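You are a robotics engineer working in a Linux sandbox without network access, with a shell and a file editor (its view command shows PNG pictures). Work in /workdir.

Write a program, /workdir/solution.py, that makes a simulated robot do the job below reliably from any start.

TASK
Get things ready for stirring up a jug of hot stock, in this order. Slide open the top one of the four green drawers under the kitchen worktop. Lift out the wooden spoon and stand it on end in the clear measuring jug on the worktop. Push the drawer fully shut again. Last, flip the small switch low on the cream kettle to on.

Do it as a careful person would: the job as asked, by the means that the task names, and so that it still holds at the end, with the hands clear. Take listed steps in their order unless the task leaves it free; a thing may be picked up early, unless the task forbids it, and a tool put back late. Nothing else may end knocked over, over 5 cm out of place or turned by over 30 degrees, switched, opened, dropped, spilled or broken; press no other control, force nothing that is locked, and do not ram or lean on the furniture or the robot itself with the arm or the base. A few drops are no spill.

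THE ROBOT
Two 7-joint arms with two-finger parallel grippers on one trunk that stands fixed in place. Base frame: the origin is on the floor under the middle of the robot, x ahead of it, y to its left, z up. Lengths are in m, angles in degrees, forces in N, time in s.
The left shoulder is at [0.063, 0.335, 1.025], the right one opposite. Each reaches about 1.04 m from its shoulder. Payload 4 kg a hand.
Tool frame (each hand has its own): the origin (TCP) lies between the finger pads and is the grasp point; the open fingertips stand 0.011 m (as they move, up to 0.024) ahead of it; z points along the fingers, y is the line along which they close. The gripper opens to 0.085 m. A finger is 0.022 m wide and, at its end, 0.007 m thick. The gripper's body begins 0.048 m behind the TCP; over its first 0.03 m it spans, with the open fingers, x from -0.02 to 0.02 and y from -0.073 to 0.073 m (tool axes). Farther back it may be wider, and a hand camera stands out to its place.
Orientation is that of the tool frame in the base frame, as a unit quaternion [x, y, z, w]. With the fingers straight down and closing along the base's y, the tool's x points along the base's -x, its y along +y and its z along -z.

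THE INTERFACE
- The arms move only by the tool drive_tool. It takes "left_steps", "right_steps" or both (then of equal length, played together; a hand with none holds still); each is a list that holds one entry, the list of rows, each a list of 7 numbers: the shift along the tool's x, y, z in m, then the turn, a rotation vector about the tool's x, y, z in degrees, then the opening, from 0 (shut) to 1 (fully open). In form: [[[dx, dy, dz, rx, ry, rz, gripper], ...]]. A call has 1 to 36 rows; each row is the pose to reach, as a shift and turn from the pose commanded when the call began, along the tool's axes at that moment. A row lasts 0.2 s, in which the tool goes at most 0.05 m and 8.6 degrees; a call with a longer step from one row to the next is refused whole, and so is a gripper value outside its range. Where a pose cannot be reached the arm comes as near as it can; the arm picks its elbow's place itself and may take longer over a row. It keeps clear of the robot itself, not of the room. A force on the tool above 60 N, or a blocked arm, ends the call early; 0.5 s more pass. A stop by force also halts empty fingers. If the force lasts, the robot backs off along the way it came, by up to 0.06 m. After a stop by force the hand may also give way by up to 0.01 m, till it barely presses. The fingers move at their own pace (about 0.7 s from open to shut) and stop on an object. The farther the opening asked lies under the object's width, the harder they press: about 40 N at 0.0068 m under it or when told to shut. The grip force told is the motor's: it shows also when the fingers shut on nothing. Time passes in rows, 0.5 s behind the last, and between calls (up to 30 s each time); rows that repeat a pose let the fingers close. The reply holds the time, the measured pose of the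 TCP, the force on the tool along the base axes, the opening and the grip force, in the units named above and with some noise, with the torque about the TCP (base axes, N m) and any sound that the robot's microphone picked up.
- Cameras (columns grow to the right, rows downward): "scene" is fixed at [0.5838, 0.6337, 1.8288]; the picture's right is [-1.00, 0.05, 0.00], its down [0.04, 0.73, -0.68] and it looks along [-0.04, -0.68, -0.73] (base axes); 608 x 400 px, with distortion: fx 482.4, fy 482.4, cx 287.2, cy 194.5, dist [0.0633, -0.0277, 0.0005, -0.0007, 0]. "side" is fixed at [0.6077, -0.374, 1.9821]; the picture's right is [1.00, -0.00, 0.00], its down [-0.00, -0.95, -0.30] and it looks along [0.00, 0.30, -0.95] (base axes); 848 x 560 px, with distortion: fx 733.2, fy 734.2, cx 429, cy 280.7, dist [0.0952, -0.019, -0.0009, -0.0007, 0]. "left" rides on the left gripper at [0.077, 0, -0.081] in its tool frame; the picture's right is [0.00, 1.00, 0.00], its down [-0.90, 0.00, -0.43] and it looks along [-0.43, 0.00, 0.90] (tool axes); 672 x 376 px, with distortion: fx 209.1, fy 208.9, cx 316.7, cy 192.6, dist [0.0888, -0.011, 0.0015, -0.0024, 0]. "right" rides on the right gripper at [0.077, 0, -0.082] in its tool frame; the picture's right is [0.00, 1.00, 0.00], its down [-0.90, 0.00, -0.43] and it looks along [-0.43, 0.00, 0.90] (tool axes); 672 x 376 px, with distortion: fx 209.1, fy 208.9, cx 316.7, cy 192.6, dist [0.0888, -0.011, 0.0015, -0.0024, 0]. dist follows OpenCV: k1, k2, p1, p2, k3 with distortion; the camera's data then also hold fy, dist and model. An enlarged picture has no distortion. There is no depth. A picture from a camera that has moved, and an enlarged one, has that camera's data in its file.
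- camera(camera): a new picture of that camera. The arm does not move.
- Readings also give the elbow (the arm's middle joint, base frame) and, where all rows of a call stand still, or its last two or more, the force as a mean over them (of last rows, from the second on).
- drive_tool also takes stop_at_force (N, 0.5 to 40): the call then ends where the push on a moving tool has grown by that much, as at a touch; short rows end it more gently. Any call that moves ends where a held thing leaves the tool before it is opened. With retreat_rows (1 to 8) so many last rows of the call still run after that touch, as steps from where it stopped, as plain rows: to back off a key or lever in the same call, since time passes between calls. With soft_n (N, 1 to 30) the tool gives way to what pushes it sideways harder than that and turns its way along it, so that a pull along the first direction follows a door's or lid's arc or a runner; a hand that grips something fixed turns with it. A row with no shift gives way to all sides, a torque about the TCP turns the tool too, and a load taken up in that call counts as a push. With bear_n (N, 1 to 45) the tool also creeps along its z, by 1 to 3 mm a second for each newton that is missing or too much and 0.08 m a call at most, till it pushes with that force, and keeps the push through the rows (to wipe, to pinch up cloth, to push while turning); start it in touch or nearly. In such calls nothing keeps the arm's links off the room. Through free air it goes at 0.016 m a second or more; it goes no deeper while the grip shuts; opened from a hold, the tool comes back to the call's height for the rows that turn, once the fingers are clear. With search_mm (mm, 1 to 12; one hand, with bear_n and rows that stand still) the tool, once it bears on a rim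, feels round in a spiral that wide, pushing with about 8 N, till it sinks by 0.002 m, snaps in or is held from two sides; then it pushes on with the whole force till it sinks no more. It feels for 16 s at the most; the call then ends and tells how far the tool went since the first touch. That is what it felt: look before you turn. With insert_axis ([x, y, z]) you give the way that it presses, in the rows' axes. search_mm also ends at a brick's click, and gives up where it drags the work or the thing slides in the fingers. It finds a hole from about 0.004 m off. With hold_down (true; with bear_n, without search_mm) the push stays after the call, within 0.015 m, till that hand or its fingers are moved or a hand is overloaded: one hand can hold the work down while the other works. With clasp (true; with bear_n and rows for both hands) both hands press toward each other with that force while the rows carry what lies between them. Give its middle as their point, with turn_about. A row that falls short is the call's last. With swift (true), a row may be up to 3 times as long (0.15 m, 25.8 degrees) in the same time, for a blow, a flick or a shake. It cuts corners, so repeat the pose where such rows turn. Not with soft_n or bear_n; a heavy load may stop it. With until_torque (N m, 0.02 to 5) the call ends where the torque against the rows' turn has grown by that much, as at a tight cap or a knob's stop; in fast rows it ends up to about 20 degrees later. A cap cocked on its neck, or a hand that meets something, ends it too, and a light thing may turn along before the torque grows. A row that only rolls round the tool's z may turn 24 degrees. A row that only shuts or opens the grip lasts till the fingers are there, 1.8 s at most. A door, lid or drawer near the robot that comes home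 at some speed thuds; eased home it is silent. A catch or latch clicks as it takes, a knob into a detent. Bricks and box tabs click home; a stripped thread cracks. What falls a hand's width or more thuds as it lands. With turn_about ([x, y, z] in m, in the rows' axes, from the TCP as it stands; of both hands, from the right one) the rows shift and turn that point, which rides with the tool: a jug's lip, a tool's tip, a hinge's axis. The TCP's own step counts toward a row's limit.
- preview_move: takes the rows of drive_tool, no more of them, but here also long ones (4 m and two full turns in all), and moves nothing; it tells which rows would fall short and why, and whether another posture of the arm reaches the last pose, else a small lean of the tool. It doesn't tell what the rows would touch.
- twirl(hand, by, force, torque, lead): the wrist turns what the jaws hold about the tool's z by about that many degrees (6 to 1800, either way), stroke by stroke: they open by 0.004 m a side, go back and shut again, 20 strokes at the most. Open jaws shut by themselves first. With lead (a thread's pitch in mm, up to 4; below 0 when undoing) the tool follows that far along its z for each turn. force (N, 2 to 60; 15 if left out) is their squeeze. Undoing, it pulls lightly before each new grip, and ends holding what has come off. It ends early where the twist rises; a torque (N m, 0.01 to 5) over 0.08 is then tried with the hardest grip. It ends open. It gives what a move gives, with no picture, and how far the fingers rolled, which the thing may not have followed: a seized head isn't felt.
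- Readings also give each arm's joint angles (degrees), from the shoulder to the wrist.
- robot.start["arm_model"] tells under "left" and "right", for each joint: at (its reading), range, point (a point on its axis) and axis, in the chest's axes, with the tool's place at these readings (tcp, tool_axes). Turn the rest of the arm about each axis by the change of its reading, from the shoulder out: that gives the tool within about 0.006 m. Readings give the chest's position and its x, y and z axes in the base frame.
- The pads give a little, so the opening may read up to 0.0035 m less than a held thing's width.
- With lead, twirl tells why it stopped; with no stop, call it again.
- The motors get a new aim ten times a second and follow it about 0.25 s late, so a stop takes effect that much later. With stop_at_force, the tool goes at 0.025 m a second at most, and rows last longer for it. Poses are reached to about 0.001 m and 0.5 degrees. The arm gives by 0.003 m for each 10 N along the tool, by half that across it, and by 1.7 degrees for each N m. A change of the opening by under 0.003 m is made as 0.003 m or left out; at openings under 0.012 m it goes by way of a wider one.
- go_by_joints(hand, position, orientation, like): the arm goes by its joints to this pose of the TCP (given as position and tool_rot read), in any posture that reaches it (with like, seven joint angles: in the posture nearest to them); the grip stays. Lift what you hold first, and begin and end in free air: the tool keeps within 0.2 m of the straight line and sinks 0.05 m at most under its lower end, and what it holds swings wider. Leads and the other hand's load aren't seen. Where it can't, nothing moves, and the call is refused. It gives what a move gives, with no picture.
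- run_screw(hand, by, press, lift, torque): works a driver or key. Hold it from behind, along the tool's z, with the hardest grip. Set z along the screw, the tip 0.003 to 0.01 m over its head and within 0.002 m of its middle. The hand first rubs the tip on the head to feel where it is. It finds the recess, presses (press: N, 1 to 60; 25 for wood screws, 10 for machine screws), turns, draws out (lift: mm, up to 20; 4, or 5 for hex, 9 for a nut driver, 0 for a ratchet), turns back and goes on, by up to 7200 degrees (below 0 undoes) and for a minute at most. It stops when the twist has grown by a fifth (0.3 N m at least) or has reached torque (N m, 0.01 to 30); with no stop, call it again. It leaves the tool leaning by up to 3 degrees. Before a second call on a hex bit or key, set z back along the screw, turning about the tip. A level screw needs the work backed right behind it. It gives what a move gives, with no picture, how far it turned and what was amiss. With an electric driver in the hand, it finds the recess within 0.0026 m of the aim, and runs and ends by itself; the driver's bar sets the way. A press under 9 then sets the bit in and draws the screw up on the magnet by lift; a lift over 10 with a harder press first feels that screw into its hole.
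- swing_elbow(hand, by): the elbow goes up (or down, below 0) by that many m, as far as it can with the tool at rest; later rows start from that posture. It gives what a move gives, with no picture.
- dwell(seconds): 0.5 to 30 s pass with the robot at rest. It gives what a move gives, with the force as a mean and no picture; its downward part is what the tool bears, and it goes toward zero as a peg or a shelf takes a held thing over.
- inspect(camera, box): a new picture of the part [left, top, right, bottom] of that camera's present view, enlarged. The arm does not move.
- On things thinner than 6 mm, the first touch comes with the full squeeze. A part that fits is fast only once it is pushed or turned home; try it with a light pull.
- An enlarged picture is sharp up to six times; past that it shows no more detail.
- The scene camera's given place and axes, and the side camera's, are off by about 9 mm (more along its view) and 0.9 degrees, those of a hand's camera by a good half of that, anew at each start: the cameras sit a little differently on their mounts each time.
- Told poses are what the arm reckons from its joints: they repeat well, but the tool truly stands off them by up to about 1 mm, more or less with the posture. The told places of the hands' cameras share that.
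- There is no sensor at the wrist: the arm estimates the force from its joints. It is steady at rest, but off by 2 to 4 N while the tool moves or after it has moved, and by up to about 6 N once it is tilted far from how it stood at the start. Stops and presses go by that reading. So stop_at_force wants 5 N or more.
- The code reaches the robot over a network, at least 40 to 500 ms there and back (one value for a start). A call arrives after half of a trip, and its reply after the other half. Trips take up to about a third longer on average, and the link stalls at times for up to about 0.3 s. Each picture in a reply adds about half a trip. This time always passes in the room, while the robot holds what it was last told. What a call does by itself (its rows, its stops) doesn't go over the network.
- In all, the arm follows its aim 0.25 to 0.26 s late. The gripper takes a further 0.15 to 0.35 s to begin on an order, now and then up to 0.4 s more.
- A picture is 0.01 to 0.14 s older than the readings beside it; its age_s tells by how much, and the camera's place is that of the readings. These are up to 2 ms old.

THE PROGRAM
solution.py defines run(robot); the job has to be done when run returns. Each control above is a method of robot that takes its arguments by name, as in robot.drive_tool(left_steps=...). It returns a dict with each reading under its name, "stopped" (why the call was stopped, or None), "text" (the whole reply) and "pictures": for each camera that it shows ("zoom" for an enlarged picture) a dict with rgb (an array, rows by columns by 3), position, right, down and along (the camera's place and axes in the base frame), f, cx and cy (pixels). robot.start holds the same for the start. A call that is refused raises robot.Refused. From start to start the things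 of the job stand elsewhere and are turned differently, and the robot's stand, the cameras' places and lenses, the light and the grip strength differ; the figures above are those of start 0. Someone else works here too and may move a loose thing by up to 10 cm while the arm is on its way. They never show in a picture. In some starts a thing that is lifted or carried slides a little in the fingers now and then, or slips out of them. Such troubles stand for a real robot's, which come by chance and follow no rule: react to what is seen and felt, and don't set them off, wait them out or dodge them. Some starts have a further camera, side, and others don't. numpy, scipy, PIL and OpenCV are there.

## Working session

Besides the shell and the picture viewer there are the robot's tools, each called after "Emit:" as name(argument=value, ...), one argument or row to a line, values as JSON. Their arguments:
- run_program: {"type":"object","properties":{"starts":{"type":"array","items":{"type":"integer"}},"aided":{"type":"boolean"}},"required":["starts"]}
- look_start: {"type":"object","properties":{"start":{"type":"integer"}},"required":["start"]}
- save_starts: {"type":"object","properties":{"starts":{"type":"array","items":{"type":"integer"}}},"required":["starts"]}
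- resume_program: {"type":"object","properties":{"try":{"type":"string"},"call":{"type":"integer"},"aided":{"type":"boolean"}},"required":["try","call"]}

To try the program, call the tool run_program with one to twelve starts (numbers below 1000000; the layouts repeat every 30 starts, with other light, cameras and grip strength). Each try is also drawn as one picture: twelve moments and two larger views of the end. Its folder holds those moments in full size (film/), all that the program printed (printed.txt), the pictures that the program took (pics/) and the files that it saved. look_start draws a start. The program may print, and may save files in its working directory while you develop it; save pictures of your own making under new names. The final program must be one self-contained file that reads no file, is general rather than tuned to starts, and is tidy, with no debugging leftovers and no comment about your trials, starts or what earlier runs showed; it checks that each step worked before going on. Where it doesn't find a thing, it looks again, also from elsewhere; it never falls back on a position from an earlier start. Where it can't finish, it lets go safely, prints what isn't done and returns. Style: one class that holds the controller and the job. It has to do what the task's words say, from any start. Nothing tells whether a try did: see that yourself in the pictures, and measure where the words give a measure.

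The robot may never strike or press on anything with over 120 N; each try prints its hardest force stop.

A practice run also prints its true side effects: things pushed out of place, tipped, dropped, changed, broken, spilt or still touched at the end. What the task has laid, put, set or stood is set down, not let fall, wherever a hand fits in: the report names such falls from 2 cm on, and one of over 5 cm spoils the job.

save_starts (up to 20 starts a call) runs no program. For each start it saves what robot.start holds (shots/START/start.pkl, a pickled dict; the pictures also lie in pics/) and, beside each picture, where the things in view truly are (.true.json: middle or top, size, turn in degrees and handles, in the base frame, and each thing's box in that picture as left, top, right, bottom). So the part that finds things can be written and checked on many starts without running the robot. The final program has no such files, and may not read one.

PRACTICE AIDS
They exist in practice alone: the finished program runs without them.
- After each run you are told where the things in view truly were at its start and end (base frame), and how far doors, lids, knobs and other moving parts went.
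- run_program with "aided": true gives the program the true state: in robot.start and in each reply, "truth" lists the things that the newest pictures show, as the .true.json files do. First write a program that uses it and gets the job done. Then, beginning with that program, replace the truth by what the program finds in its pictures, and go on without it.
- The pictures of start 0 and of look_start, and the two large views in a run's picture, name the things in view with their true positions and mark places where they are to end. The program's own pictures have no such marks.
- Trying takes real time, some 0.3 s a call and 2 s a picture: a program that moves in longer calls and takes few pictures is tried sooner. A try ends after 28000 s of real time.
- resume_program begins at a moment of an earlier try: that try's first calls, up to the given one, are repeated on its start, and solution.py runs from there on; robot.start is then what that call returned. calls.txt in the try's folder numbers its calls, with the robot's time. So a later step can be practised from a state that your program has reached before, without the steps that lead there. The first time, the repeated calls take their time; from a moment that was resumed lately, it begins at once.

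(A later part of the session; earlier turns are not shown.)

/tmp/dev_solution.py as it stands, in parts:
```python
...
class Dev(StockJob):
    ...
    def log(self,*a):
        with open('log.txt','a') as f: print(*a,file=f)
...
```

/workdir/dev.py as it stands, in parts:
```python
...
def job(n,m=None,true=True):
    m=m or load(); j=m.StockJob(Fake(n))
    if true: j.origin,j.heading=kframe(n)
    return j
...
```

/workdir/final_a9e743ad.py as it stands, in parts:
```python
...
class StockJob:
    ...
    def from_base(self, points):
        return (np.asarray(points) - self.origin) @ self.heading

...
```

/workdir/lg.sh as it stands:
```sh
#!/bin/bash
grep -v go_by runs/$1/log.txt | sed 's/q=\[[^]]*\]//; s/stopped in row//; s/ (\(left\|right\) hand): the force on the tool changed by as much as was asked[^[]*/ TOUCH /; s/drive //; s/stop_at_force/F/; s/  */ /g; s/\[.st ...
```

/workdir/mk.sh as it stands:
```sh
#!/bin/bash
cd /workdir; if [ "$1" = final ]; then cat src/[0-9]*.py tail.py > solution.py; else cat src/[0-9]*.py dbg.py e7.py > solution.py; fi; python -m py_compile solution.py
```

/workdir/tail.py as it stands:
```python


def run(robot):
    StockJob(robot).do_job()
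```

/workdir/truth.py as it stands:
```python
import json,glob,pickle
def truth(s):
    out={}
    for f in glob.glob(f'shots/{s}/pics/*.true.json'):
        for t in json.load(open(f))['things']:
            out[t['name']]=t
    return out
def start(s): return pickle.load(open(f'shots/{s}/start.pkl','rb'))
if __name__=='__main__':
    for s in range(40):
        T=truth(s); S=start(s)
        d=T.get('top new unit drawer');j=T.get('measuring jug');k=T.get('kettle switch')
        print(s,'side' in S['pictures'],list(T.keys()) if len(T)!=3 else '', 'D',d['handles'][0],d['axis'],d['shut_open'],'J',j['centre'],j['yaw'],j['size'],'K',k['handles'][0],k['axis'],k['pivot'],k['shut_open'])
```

Emit:
run_program(
  starts=[259,260,261,262,263,264,265,266,268,272,275,299],
)

```text
start 259: the program ran to its end; ended at 318 s after 127 calls; force stops 0; side effects: none; picture: runs/034_start259/film.png
truly, at the start (base frame, m): top new unit drawer middle [0.925, 0.245, 0.778], slid to 0.0 (shut 0.0, open 0.475); measuring jug middle [0.747, -0.03, 0.982], turned 90.0 degrees; kettle switch middle [0.86, 0.032, 0.948], turned to 0.0 degrees (shut 0.0, open 14.0)
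truly, at the end (base frame, m): top new unit drawer middle [0.925, 0.245, 0.778], slid to 0.0001 (shut 0.0, open 0.475); wooden spoon middle [0.7, -0.026, 1.055], turned -25.0 degrees; measuring jug middle [0.747, -0.03, 0.982], turned 90.0 degrees; kettle switch middle [0.861, 0.033, 0.939], turned to 14.0 degrees (shut 0.0, open 14.0)
truly, parts that move: top new unit drawer slides from 0 (shut) to 475 (open) mm: 0 at the start, 0 to 457.4 on the way, 0.1 at the end; kettle switch turns from 0 (shut) to 14 (open) degrees: 0 at the start, 0 to 14 on the way, 14 at the end; kettle lid turns from 0 (shut) to 82 (open) degrees: -0 at the start, -0 to -0 on the way, -0 at the end; kitchen scale tare button slides from 0 (shut) to 2 (open) mm: -0 at the start, -0 to -0 on the way, -0 at the end; washing machine soap drawer slides from 0 (shut) to 200 (open) mm: 0 at the start, 0 to 0 on the way, 0 at the end; toaster browning dial turns from 0 (shut) to 250 (open) degrees: 100 at the start, 100 to 100 on the way, 100 at the end; toaster cancel button slides from 0 (shut) to 2 (open) mm: -0 at the start, -0 to -0 on the way, -0 at the end; second new unit drawer slides from 0 (shut) to 475 (open) mm: 0 at the start, 0 to 0 on the way, 0 at the end
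The spoon stands in the jug, the drawer is shut and the kettle is on.

start 260: the program ran to its end; ended at 324 s after 136 calls; force stops 0; side effects: none; picture: runs/034_start260/film.png
truly, at the start (base frame, m): top new unit drawer middle [0.693, 0.332, 0.778], slid to 0.0 (shut 0.0, open 0.475); measuring jug middle [0.762, 0.012, 0.982], turned 135.0 degrees; kettle switch middle [0.798, 0.136, 0.948], turned to 0.0 degrees (shut 0.0, open 14.0); microwave power dial middle [0.214, 0.506, 1.104], turned to 180.0 degrees (shut 0.0, open 180.0); toaster cancel button middle [0.497, 0.37, 0.948], slid to -0.0 (shut 0.0, open 0.002); toaster browning dial middle [0.537, 0.325, 0.948], turned to 100.0 degrees (shut 0.0, open 250.0); mug middle [0.373, 0.444, 0.957], turned -105.0 degrees; teaspoon middle [0.585, 0.19, 0.917], turned 145.0 degrees; toaster lever middle [0.593, 0.424, 1.036], slid to -0.0 (shut 0.0, open 0.076); microwave timer dial middle [0.214, 0.506, 1.007], turned to 0.0 degrees (shut 0.0, open 300.0)
truly, at the end (base frame, m): top new unit drawer middle [0.693, 0.332, 0.778], slid to 0.0 (shut 0.0, open 0.475); wooden spoon middle [0.773, -0.05, 1.057], turned 99.0 degrees; measuring jug middle [0.762, 0.012, 0.982], turned 135.0 degrees; kettle switch middle [0.798, 0.137, 0.939], turned to 14.0 degrees (shut 0.0, open 14.0); microwave door middle [0.071, 0.687, 1.051], turned to 0.0 degrees (shut 0.0, open 100.0); microwave power dial middle [0.214, 0.506, 1.104], turned to 180.0 degrees (shut 0.0, open 180.0); microwave timer dial middle [0.214, 0.506, 1.007], turned to 0.0 degrees (shut 0.0, open 300.0)
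truly, parts that move: top new unit drawer slides from 0 (shut) to 475 (open) mm: 0 at the start, 0 to 265.2 on the way, 0 at the end; kettle switch turns from 0 (shut) to 14 (open) degrees: 0 at the start, 0 to 14 on the way, 14 at the end; microwave power dial turns from 0 (shut) to 180 (open) degrees: 180 at the start, 180 to 180 on the way, 180 at the end; toaster cancel button slides from 0 (shut) to 2 (open) mm: -0 at the start, -0 to -0 on the way, -0 at the end; toaster browning dial turns from 0 (shut) to 250 (open) degrees: 100 at the start, 100 to 100 on the way, 100 at the end; toaster lever slides from 0 (shut) to 76 (open) mm: -0 at the start, -0 to -0 on the way, -0 at the end; microwave timer dial turns from 0 (shut) to 300 (open) degrees: 0 at the start, 0 to 0 on the way, 0 at the end; kettle lid turns from 0 (shut) to 82 (open) degrees: -0 at the start, -0 to -0 on the way, -0 at the end
The spoon stands in the jug, the drawer is shut and the kettle is on.

start 261: the program ran to its end; ended at 294 s after 120 calls; force stops 0; side effects: none; picture: runs/034_start261/film.png
truly, at the start (base frame, m): top new unit drawer middle [0.875, 0.095, 0.778], slid to 0.0 (shut 0.0, open 0.475); measuring jug middle [0.697, -0.18, 0.982], turned 90.0 degrees; kettle switch middle [0.81, -0.118, 0.948], turned to 0.0 degrees (shut 0.0, open 14.0)
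truly, at the end (base frame, m): top new unit drawer middle [0.875, 0.095, 0.778], slid to -0.0 (shut 0.0, open 0.475); wooden spoon middle [0.663, -0.233, 1.057], turned 47.0 degrees; measuring jug middle [0.697, -0.18, 0.982], turned 90.0 degrees; kettle switch middle [0.811, -0.117, 0.939], turned to 14.0 degrees (shut 0.0, open 14.0)
truly, parts that move: top new unit drawer slides from 0 (shut) to 475 (open) mm: 0 at the start, 0 to 457.8 on the way, -0 at the end; kettle switch turns from 0 (shut) to 14 (open) degrees: 0 at the start, 0 to 14 on the way, 14 at the end; kettle lid turns from 0 (shut) to 82 (open) degrees: -0 at the start, -0 to -0 on the way, -0 at the end; toaster browning dial turns from 0 (shut) to 250 (open) degrees: 100 at the start, 100 to 100 on the way, 100 at the end; toaster lever slides from 0 (shut) to 76 (open) mm: -0 at the start, -0 to -0 on the way, -0 at the end; toaster cancel button slides from 0 (shut) to 2 (open) mm: -0 at the start, -0 to -0 on the way, -0 at the end; microwave power dial turns from 0 (shut) to 180 (open) degrees: 180 at the start, 180 to 180 on the way, 180 at the end; microwave timer dial turns from 0 (shut) to 300 (open) degrees: 0 at the start, 0 to 0 on the way, 0 at the end
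The spoon stands in the jug, the drawer is shut and the kettle is on.

start 262: the program ran to its end; ended at 294 s after 119 calls; force stops 0; side effects: none; picture: runs/034_start262/film.png
truly, at the start (base frame, m): top new unit drawer middle [0.875, 0.095, 0.778], slid to 0.0 (shut 0.0, open 0.475); measuring jug middle [0.697, -0.18, 0.982], turned 90.0 degrees; kettle switch middle [0.81, -0.118, 0.948], turned to 0.0 degrees (shut 0.0, open 14.0)
truly, at the end (base frame, m): top new unit drawer middle [0.875, 0.095, 0.778], slid to 0.0 (shut 0.0, open 0.475); wooden spoon middle [0.665, -0.235, 1.057], turned 45.0 degrees; measuring jug middle [0.697, -0.18, 0.982], turned 90.0 degrees; kettle switch middle [0.811, -0.117, 0.939], turned to 14.0 degrees (shut 0.0, open 14.0)
truly, parts that move: top new unit drawer slides from 0 (shut) to 475 (open) mm: 0 at the start, 0 to 459.8 on the way, 0 at the end; kettle switch turns from 0 (shut) to 14 (open) degrees: 0 at the start, 0 to 14 on the way, 14 at the end; kettle lid turns from 0 (shut) to 82 (open) degrees: -0 at the start, -0 to -0 on the way, -0 at the end; toaster browning dial turns from 0 (shut) to 250 (open) degrees: 100 at the start, 100 to 100 on the way, 100 at the end; toaster lever slides from 0 (shut) to 76 (open) mm: -0 at the start, -0 to -0 on the way, -0 at the end; toaster cancel button slides from 0 (shut) to 2 (open) mm: -0 at the start, -0 to -0 on the way, -0 at the end; microwave power dial turns from 0 (shut) to 180 (open) degrees: 180 at the start, 180 to 180 on the way, 180 at the end; microwave timer dial turns from 0 (shut) to 300 (open) degrees: 0 at the start, 0 to 0 on the way, 0 at the end
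The spoon stands in the jug, the drawer is shut and the kettle is on.

start 263: the program ran to its end; ended at 484 s after 180 calls; force stops 0; side effects: none; picture: runs/034_start263/film.png
truly, at the start (base frame, m): top new unit drawer middle [0.975, -0.005, 0.778], slid to 0.0 (shut 0.0, open 0.475); measuring jug middle [0.797, -0.28, 0.982], turned 90.0 degrees; kettle switch middle [0.91, -0.218, 0.948], turned to 0.0 degrees (shut 0.0, open 14.0)
truly, at the end (base frame, m): top new unit drawer middle [0.975, -0.005, 0.778], slid to 0.0 (shut 0.0, open 0.475); wooden spoon middle [0.757, -0.326, 1.057], turned 39.0 degrees; measuring jug middle [0.797, -0.28, 0.982], turned 90.0 degrees; kettle switch middle [0.911, -0.217, 0.939], turned to 14.0 degrees (shut 0.0, open 14.0)
truly, parts that move: top new unit drawer slides from 0 (shut) to 475 (open) mm: 0 at the start, 0 to 465.9 on the way, 0 at the end; kettle switch turns from 0 (shut) to 14 (open) degrees: 0 at the start, 0 to 14 on the way, 14 at the end; toaster browning dial turns from 0 (shut) to 250 (open) degrees: 100 at the start, 100 to 100 on the way, 100 at the end; kettle lid turns from 0 (shut) to 82 (open) degrees: -0 at the start, -0 to -0 on the way, -0 at the end; toaster cancel button slides from 0 (shut) to 2 (open) mm: -0 at the start, -0 to -0 on the way, -0 at the end; toaster lever slides from 0 (shut) to 76 (open) mm: -0 at the start, -0 to -0 on the way, -0 at the end; microwave power dial turns from 0 (shut) to 180 (open) degrees: 180 at the start, 180 to 180 on the way, 180 at the end; microwave timer dial turns from 0 (shut) to 300 (open) degrees: 0 at the start, 0 to 0 on the way, 0 at the end
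The spoon doesn't stand in the jug; looking for it again.
The spoon stands in the jug, the drawer is shut and the kettle is on.

start 264: the program ran to its end; ended at 402 s after 143 calls; force stops 0; side effects: none; picture: runs/034_start264/film.png
truly, at the start (base frame, m): top new unit drawer middle [0.969, -0.198, 0.778], slid to 0.0 (shut 0.0, open 0.475); measuring jug middle [0.648, -0.267, 0.982], turned 45.0 degrees; kettle switch middle [0.772, -0.303, 0.948], turned to 0.0 degrees (shut 0.0, open 14.0)
truly, at the end (base frame, m): top new unit drawer middle [0.969, -0.198, 0.778], slid to 0.0 (shut 0.0, open 0.475); wooden spoon middle [0.587, -0.278, 1.057], turned 5.0 degrees; measuring jug middle [0.648, -0.267, 0.982], turned 45.0 degrees; kettle switch middle [0.773, -0.303, 0.939], turned to 14.0 degrees (shut 0.0, open 14.0); washing-up sponge middle [0.253, -0.706, 0.925]; mug middle [0.373, -0.614, 0.957], turned -115.0 degrees; tile backer board middle [-0.495, 0.424, 0.83], turned -135.0 degrees; washing machine start button middle [0.223, -0.628, 0.74], slid to -0.0 (shut 0.0, open 0.002)
truly, parts that move: top new unit drawer slides from 0 (shut) to 475 (open) mm: 0 at the start, 0 to 458.7 on the way, 0 at the end; kettle switch turns from 0 (shut) to 14 (open) degrees: 0 at the start, 0 to 14 on the way, 14 at the end; kitchen scale tare button slides from 0 (shut) to 2 (open) mm: -0 at the start, -0 to -0 on the way, -0 at the end; washing machine start button slides from 0 (shut) to 2 (open) mm: -0 at the start, -0 to -0 on the way, -0 at the end; kettle lid turns from 0 (shut) to 82 (open) degrees: -0 at the start, -0 to -0 on the way, -0 at the end; toaster browning dial turns from 0 (shut) to 250 (open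) degrees: 100 at the start, 100 to 100 on the way, 100 at the end; toaster cancel button slides from 0 (shut) to 2 (open) mm: -0 at the start, -0 to -0 on the way, -0 at the end; washing machine program dial turns from 0 (shut) to 315 (open) degrees: -0 at the start, -0 to -0 on the way, -0 at the end
The spoon stands in the jug, the drawer is shut and the kettle is on.

start 265: the program ran to its end; ended at 476 s after 188 calls; force stops 0; side effects: none; picture: runs/034_start265/film.png
truly, at the start (base frame, m): top new unit drawer middle [0.875, 0.195, 0.778], slid to 0.0 (shut 0.0, open 0.475); measuring jug middle [0.697, -0.08, 0.982], turned 90.0 degrees; kettle switch middle [0.81, -0.018, 0.948], turned to 0.0 degrees (shut 0.0, open 14.0)
truly, at the end (base frame, m): top new unit drawer middle [0.875, 0.195, 0.778], slid to 0.0003 (shut 0.0, open 0.475); wooden spoon middle [0.655, -0.124, 1.058], turned 36.0 degrees; measuring jug middle [0.697, -0.08, 0.982], turned 90.0 degrees; kettle switch middle [0.811, -0.017, 0.939], turned to 14.0 degrees (shut 0.0, open 14.0)
truly, parts that move: top new unit drawer slides from 0 (shut) to 475 (open) mm: 0 at the start, 0 to 401.1 on the way, 0.3 at the end; kettle switch turns from 0 (shut) to 14 (open) degrees: 0 at the start, 0 to 14 on the way, 14 at the end; kitchen scale tare button slides from 0 (shut) to 2 (open) mm: -0 at the start, -0 to -0 on the way, -0 at the end; kettle lid turns from 0 (shut) to 82 (open) degrees: -0 at the start, -0 to -0 on the way, -0 at the end; toaster browning dial turns from 0 (shut) to 250 (open) degrees: 100 at the start, 100 to 100 on the way, 100 at the end; washing machine soap drawer slides from 0 (shut) to 200 (open) mm: 0 at the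 start, 0 to 0 on the way, 0 at the end; washing machine program dial turns from 0 (shut) to 315 (open) degrees: -0 at the start, -0 to -0 on the way, -0 at the end; toaster cancel button slides from 0 (shut) to 2 (open) mm: -0 at the start, -0 to -0 on the way, -0 at the end
The spoon doesn't stand in the jug; looking for it again.
The spoon slipped from the fingers as it was lifted; looking for it again.
The spoon stands in the jug, the drawer is shut and the kettle is on.

start 266: the program ran to its end; ended at 345 s after 147 calls; force stops 0; side effects: none; picture: runs/034_start266/film.png
truly, at the start (base frame, m): top new unit drawer middle [0.825, 0.145, 0.778], slid to 0.0 (shut 0.0, open 0.475); measuring jug middle [0.647, -0.13, 0.982], turned 90.0 degrees; kettle switch middle [0.76, -0.068, 0.948], turned to 0.0 degrees (shut 0.0, open 14.0); teaspoon middle [0.648, 0.12, 0.917], turned 100.0 degrees
truly, at the end (base frame, m): top new unit drawer middle [0.825, 0.145, 0.778], slid to 0.0 (shut 0.0, open 0.475); wooden spoon middle [0.602, -0.168, 1.058], turned 25.0 degrees; measuring jug middle [0.647, -0.13, 0.982], turned 90.0 degrees; kettle switch middle [0.761, -0.067, 0.939], turned to 14.0 degrees (shut 0.0, open 14.0)
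truly, parts that move: top new unit drawer slides from 0 (shut) to 475 (open) mm: 0 at the start, 0 to 449.8 on the way, 0 at the end; kettle switch turns from 0 (shut) to 14 (open) degrees: 0 at the start, 0 to 14 on the way, 14 at the end; kettle lid turns from 0 (shut) to 82 (open) degrees: -0 at the start, -0 to -0 on the way, -0 at the end; toaster browning dial turns from 0 (shut) to 250 (open) degrees: 100 at the start, 100 to 100 on the way, 100 at the end; toaster lever slides from 0 (shut) to 76 (open) mm: -0 at the start, -0 to -0 on the way, -0 at the end; toaster cancel button slides from 0 (shut) to 2 (open) mm: -0 at the start, -0 to -0 on the way, -0 at the end; kitchen scale tare button slides from 0 (shut) to 2 (open) mm: -0 at the start, -0 to -0 on the way, -0 at the end; washing machine soap drawer slides from 0 (shut) to 200 (open) mm: 0 at the start, 0 to 0 on the way, 0 at the end
The spoon stands in the jug, the drawer is shut and the kettle is on.

start 268: the program ran to its end; ended at 317 s after 129 calls; force stops 0; side effects: none; picture: runs/034_start268/film.png
truly, at the start (base frame, m): top new unit drawer middle [0.875, 0.095, 0.778], slid to 0.0 (shut 0.0, open 0.475); measuring jug middle [0.697, -0.18, 0.982], turned 90.0 degrees; kettle switch middle [0.81, -0.118, 0.948], turned to 0.0 degrees (shut 0.0, open 14.0)
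truly, at the end (base frame, m): top new unit drawer middle [0.875, 0.095, 0.778], slid to 0.0 (shut 0.0, open 0.475); wooden spoon middle [0.661, -0.231, 1.057], turned 47.0 degrees; measuring jug middle [0.697, -0.18, 0.982], turned 90.0 degrees; kettle switch middle [0.811, -0.117, 0.939], turned to 14.0 degrees (shut 0.0, open 14.0)
truly, parts that move: top new unit drawer slides from 0 (shut) to 475 (open) mm: 0 at the start, 0 to 458.2 on the way, 0 at the end; kettle switch turns from 0 (shut) to 14 (open) degrees: 0 at the start, 0 to 14 on the way, 14 at the end; kettle lid turns from 0 (shut) to 82 (open) degrees: -0 at the start, -0 to -0 on the way, -0 at the end; toaster browning dial turns from 0 (shut) to 250 (open) degrees: 100 at the start, 100 to 100 on the way, 100 at the end; toaster lever slides from 0 (shut) to 76 (open) mm: -0 at the start, -0 to -0 on the way, -0 at the end; toaster cancel button slides from 0 (shut) to 2 (open) mm: -0 at the start, -0 to -0 on the way, -0 at the end; microwave power dial turns from 0 (shut) to 180 (open) degrees: 180 at the start, 180 to 180 on the way, 180 at the end; microwave timer dial turns from 0 (shut) to 300 (open) degrees: 0 at the start, 0 to 0 on the way, 0 at the end
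The spoon stands in the jug, the drawer is shut and the kettle is on.

start 272: the program ran to its end; ended at 473 s after 199 calls; force stops 0; side effects: none; picture: runs/034_start272/film.png
truly, at the start (base frame, m): top new unit drawer middle [0.65, -0.658, 0.778], slid to 0.0 (shut 0.0, open 0.475); measuring jug middle [0.33, -0.726, 0.982], turned 45.0 degrees; kettle switch middle [0.454, -0.763, 0.948], turned to 0.0 degrees (shut 0.0, open 14.0); teaspoon middle [0.508, -0.55, 0.917], turned 55.0 degrees
truly, at the end (base frame, m): top new unit drawer middle [0.65, -0.658, 0.778], slid to 0.0001 (shut 0.0, open 0.475); wooden spoon middle [0.271, -0.723, 1.057], turned -21.0 degrees; measuring jug middle [0.33, -0.726, 0.982], turned 45.0 degrees; kettle switch middle [0.455, -0.763, 0.939], turned to 14.0 degrees (shut 0.0, open 14.0)
truly, parts that move: top new unit drawer slides from 0 (shut) to 475 (open) mm: 0 at the start, 0 to 279.5 on the way, 0.1 at the end; kettle switch turns from 0 (shut) to 14 (open) degrees: 0 at the start, 0 to 14 on the way, 14 at the end; kettle lid turns from 0 (shut) to 82 (open) degrees: -0 at the start, -0 to -0 on the way, -0 at the end; toaster browning dial turns from 0 (shut) to 250 (open) degrees: 100 at the start, 100 to 100 on the way, 100 at the end; toaster cancel button slides from 0 (shut) to 2 (open) mm: -0 at the start, -0 to -0 on the way, -0 at the end; toaster lever slides from 0 (shut) to 76 (open) mm: -0 at the start, -0 to -0 on the way, -0 at the end; kitchen scale tare button slides from 0 (shut) to 2 (open) mm: -0 at the start, -0 to -0 on the way, -0 at the end; washing machine program dial turns from 0 (shut) to 315 (open) degrees: -0 at the start, -0 to -0 on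 the way, -0 at the end
The spoon doesn't stand in the jug; looking for it again.
The spoon stands in the jug, the drawer is shut and the kettle is on.

start 275: the program ran to its end; ended at 490 s after 190 calls; force stops 0; side effects: none; picture: runs/034_start275/film.png
truly, at the start (base frame, m): top new unit drawer middle [0.693, 0.332, 0.778], slid to 0.0 (shut 0.0, open 0.475); measuring jug middle [0.762, 0.012, 0.982], turned 135.0 degrees; kettle switch middle [0.798, 0.136, 0.948], turned to 0.0 degrees (shut 0.0, open 14.0); microwave power dial middle [0.214, 0.506, 1.104], turned to 180.0 degrees (shut 0.0, open 180.0); toaster cancel button middle [0.497, 0.37, 0.948], slid to -0.0 (shut 0.0, open 0.002); toaster browning dial middle [0.537, 0.325, 0.948], turned to 100.0 degrees (shut 0.0, open 250.0); mug middle [0.373, 0.444, 0.957], turned -105.0 degrees; microwave timer dial middle [0.214, 0.506, 1.007], turned to 0.0 degrees (shut 0.0, open 300.0); toaster lever middle [0.593, 0.424, 1.036], slid to -0.0 (shut 0.0, open 0.076); teaspoon middle [0.585, 0.19, 0.917], turned 145.0 degrees
truly, at the end (base frame, m): top new unit drawer middle [0.693, 0.332, 0.778], slid to 0.0001 (shut 0.0, open 0.475); wooden spoon middle [0.774, -0.05, 1.056], turned 93.0 degrees; measuring jug middle [0.762, 0.012, 0.982], turned 135.0 degrees; kettle switch middle [0.798, 0.137, 0.939], turned to 14.0 degrees (shut 0.0, open 14.0); microwave door middle [0.071, 0.687, 1.051], turned to 0.0 degrees (shut 0.0, open 100.0); microwave power dial middle [0.214, 0.506, 1.104], turned to 180.0 degrees (shut 0.0, open 180.0); spot board with adhesive middle [-0.431, -0.601, 0.832], turned -45.0 degrees; microwave timer dial middle [0.214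, 0.506, 1.007], turned to 0.0 degrees (shut 0.0, open 300.0)
truly, parts that move: top new unit drawer slides from 0 (shut) to 475 (open) mm: 0 at the start, 0 to 266 on the way, 0.1 at the end; kettle switch turns from 0 (shut) to 14 (open) degrees: 0 at the start, 0 to 14 on the way, 14 at the end; microwave power dial turns from 0 (shut) to 180 (open) degrees: 180 at the start, 180 to 180 on the way, 180 at the end; toaster cancel button slides from 0 (shut) to 2 (open) mm: -0 at the start, -0 to -0 on the way, -0 at the end; toaster browning dial turns from 0 (shut) to 250 (open) degrees: 100 at the start, 100 to 100 on the way, 100 at the end; microwave timer dial turns from 0 (shut) to 300 (open) degrees: 0 at the start, 0 to 0 on the way, 0 at the end; toaster lever slides from 0 (shut) to 76 (open) mm: -0 at the start, -0 to -0 on the way, -0 at the end; kettle lid turns from 0 (shut) to 82 (open) degrees: -0 at the start, -0 to -0 on the way, -0 at the end
The spoon stands in the jug, the drawer is shut and the kettle is on.

start 299: the program ran to its end; ended at 1045 s after 389 calls; force stops 0; side effects: none; picture: runs/034_start299/film.png
truly, at the start (base frame, m): top new unit drawer middle [0.693, 0.403, 0.778], slid to 0.0 (shut 0.0, open 0.475); measuring jug middle [0.762, 0.082, 0.982], turned 135.0 degrees; kettle switch middle [0.798, 0.206, 0.948], turned to 0.0 degrees (shut 0.0, open 14.0); microwave power dial middle [0.214, 0.576, 1.104], turned to 180.0 degrees (shut 0.0, open 180.0); toaster browning dial middle [0.537, 0.396, 0.948], turned to 100.0 degrees (shut 0.0, open 250.0); toaster cancel button middle [0.497, 0.441, 0.948], slid to -0.0 (shut 0.0, open 0.002); teaspoon middle [0.585, 0.26, 0.917],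 turned 145.0 degrees; mug middle [0.373, 0.515, 0.957], turned -105.0 degrees; microwave timer dial middle [0.214, 0.576, 1.007], turned to 0.0 degrees (shut 0.0, open 300.0)
truly, at the end (base frame, m): top new unit drawer middle [0.508, 0.218, 0.778], slid to 0.262 (shut 0.0, open 0.475); wooden spoon middle [0.615, 0.336, 0.767], turned 49.0 degrees; measuring jug middle [0.762, 0.082, 0.982], turned 135.0 degrees; kettle switch middle [0.798, 0.206, 0.948], turned to 0.0 degrees (shut 0.0, open 14.0); teaspoon middle [0.585, 0.26, 0.917], turned 145.0 degrees; kettle middle [0.817, 0.304, 1.024], turned -25.0 degrees; kettle base middle [0.788, 0.317, 0.921], turned -25.0 degrees; kettle lid middle [0.792, 0.316, 1.125], turned to -0.0 degrees (shut 0.0, open 82.0); toaster browning dial middle [0.537, 0.396, 0.948], turned to 100.0 degrees (shut 0.0, open 250.0); toaster cancel button middle [0.497, 0.441, 0.948], slid to -0.0 (shut 0.0, open 0.002); kitchen scale middle [0.974, 0.055, 0.919], turned -45.0 degrees; washing machine soap drawer middle [0.878, 0.02, 0.75], slid to 0.0 (shut 0.0, open 0.2); kitchen scale tare button middle [0.952, -0.045, 0.929], slid to -0.0 (shut 0.0, open 0.002); toaster lever middle [0.593, 0.494, 1.036], slid to -0.0 (shut 0.0, open 0.076); grout float middle [-0.071, -0.735, 0.855], turned 129.0 degrees; toaster middle [0.615, 0.516, 1.005], turned -45.0 degrees
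truly, parts that move: top new unit drawer slides from 0 (shut) to 475 (open) mm: 0 at the start, 0 to 262.1 on the way, 262 at the end; kettle switch turns from 0 (shut) to 14 (open) degrees: 0 at the start, 0 to 0 on the way, 0 at the end; microwave power dial turns from 0 (shut) to 180 (open) degrees: 180 at the start, 180 to 180 on the way, 180 at the end; toaster browning dial turns from 0 (shut) to 250 (open) degrees: 100 at the start, 100 to 100 on the way, 100 at the end; toaster cancel button slides from 0 (shut) to 2 (open) mm: -0 at the start, -0 to -0 on the way, -0 at the end; microwave timer dial turns from 0 (shut) to 300 (open) degrees: 0 at the start, 0 to 0 on the way, 0 at the end; toaster lever slides from 0 (shut) to 76 (open) mm: -0 at the start, -0 to -0 on the way, -0 at the end; kettle lid turns from 0 (shut) to 82 (open) degrees: -0 at the start, -0 to -0 on the way, -0 at the end
Stopped, as the spoon won't stay in the fingers. Not done: stand the spoon in the jug, shut the drawer, switch the kettle on, fold the arms away.
```

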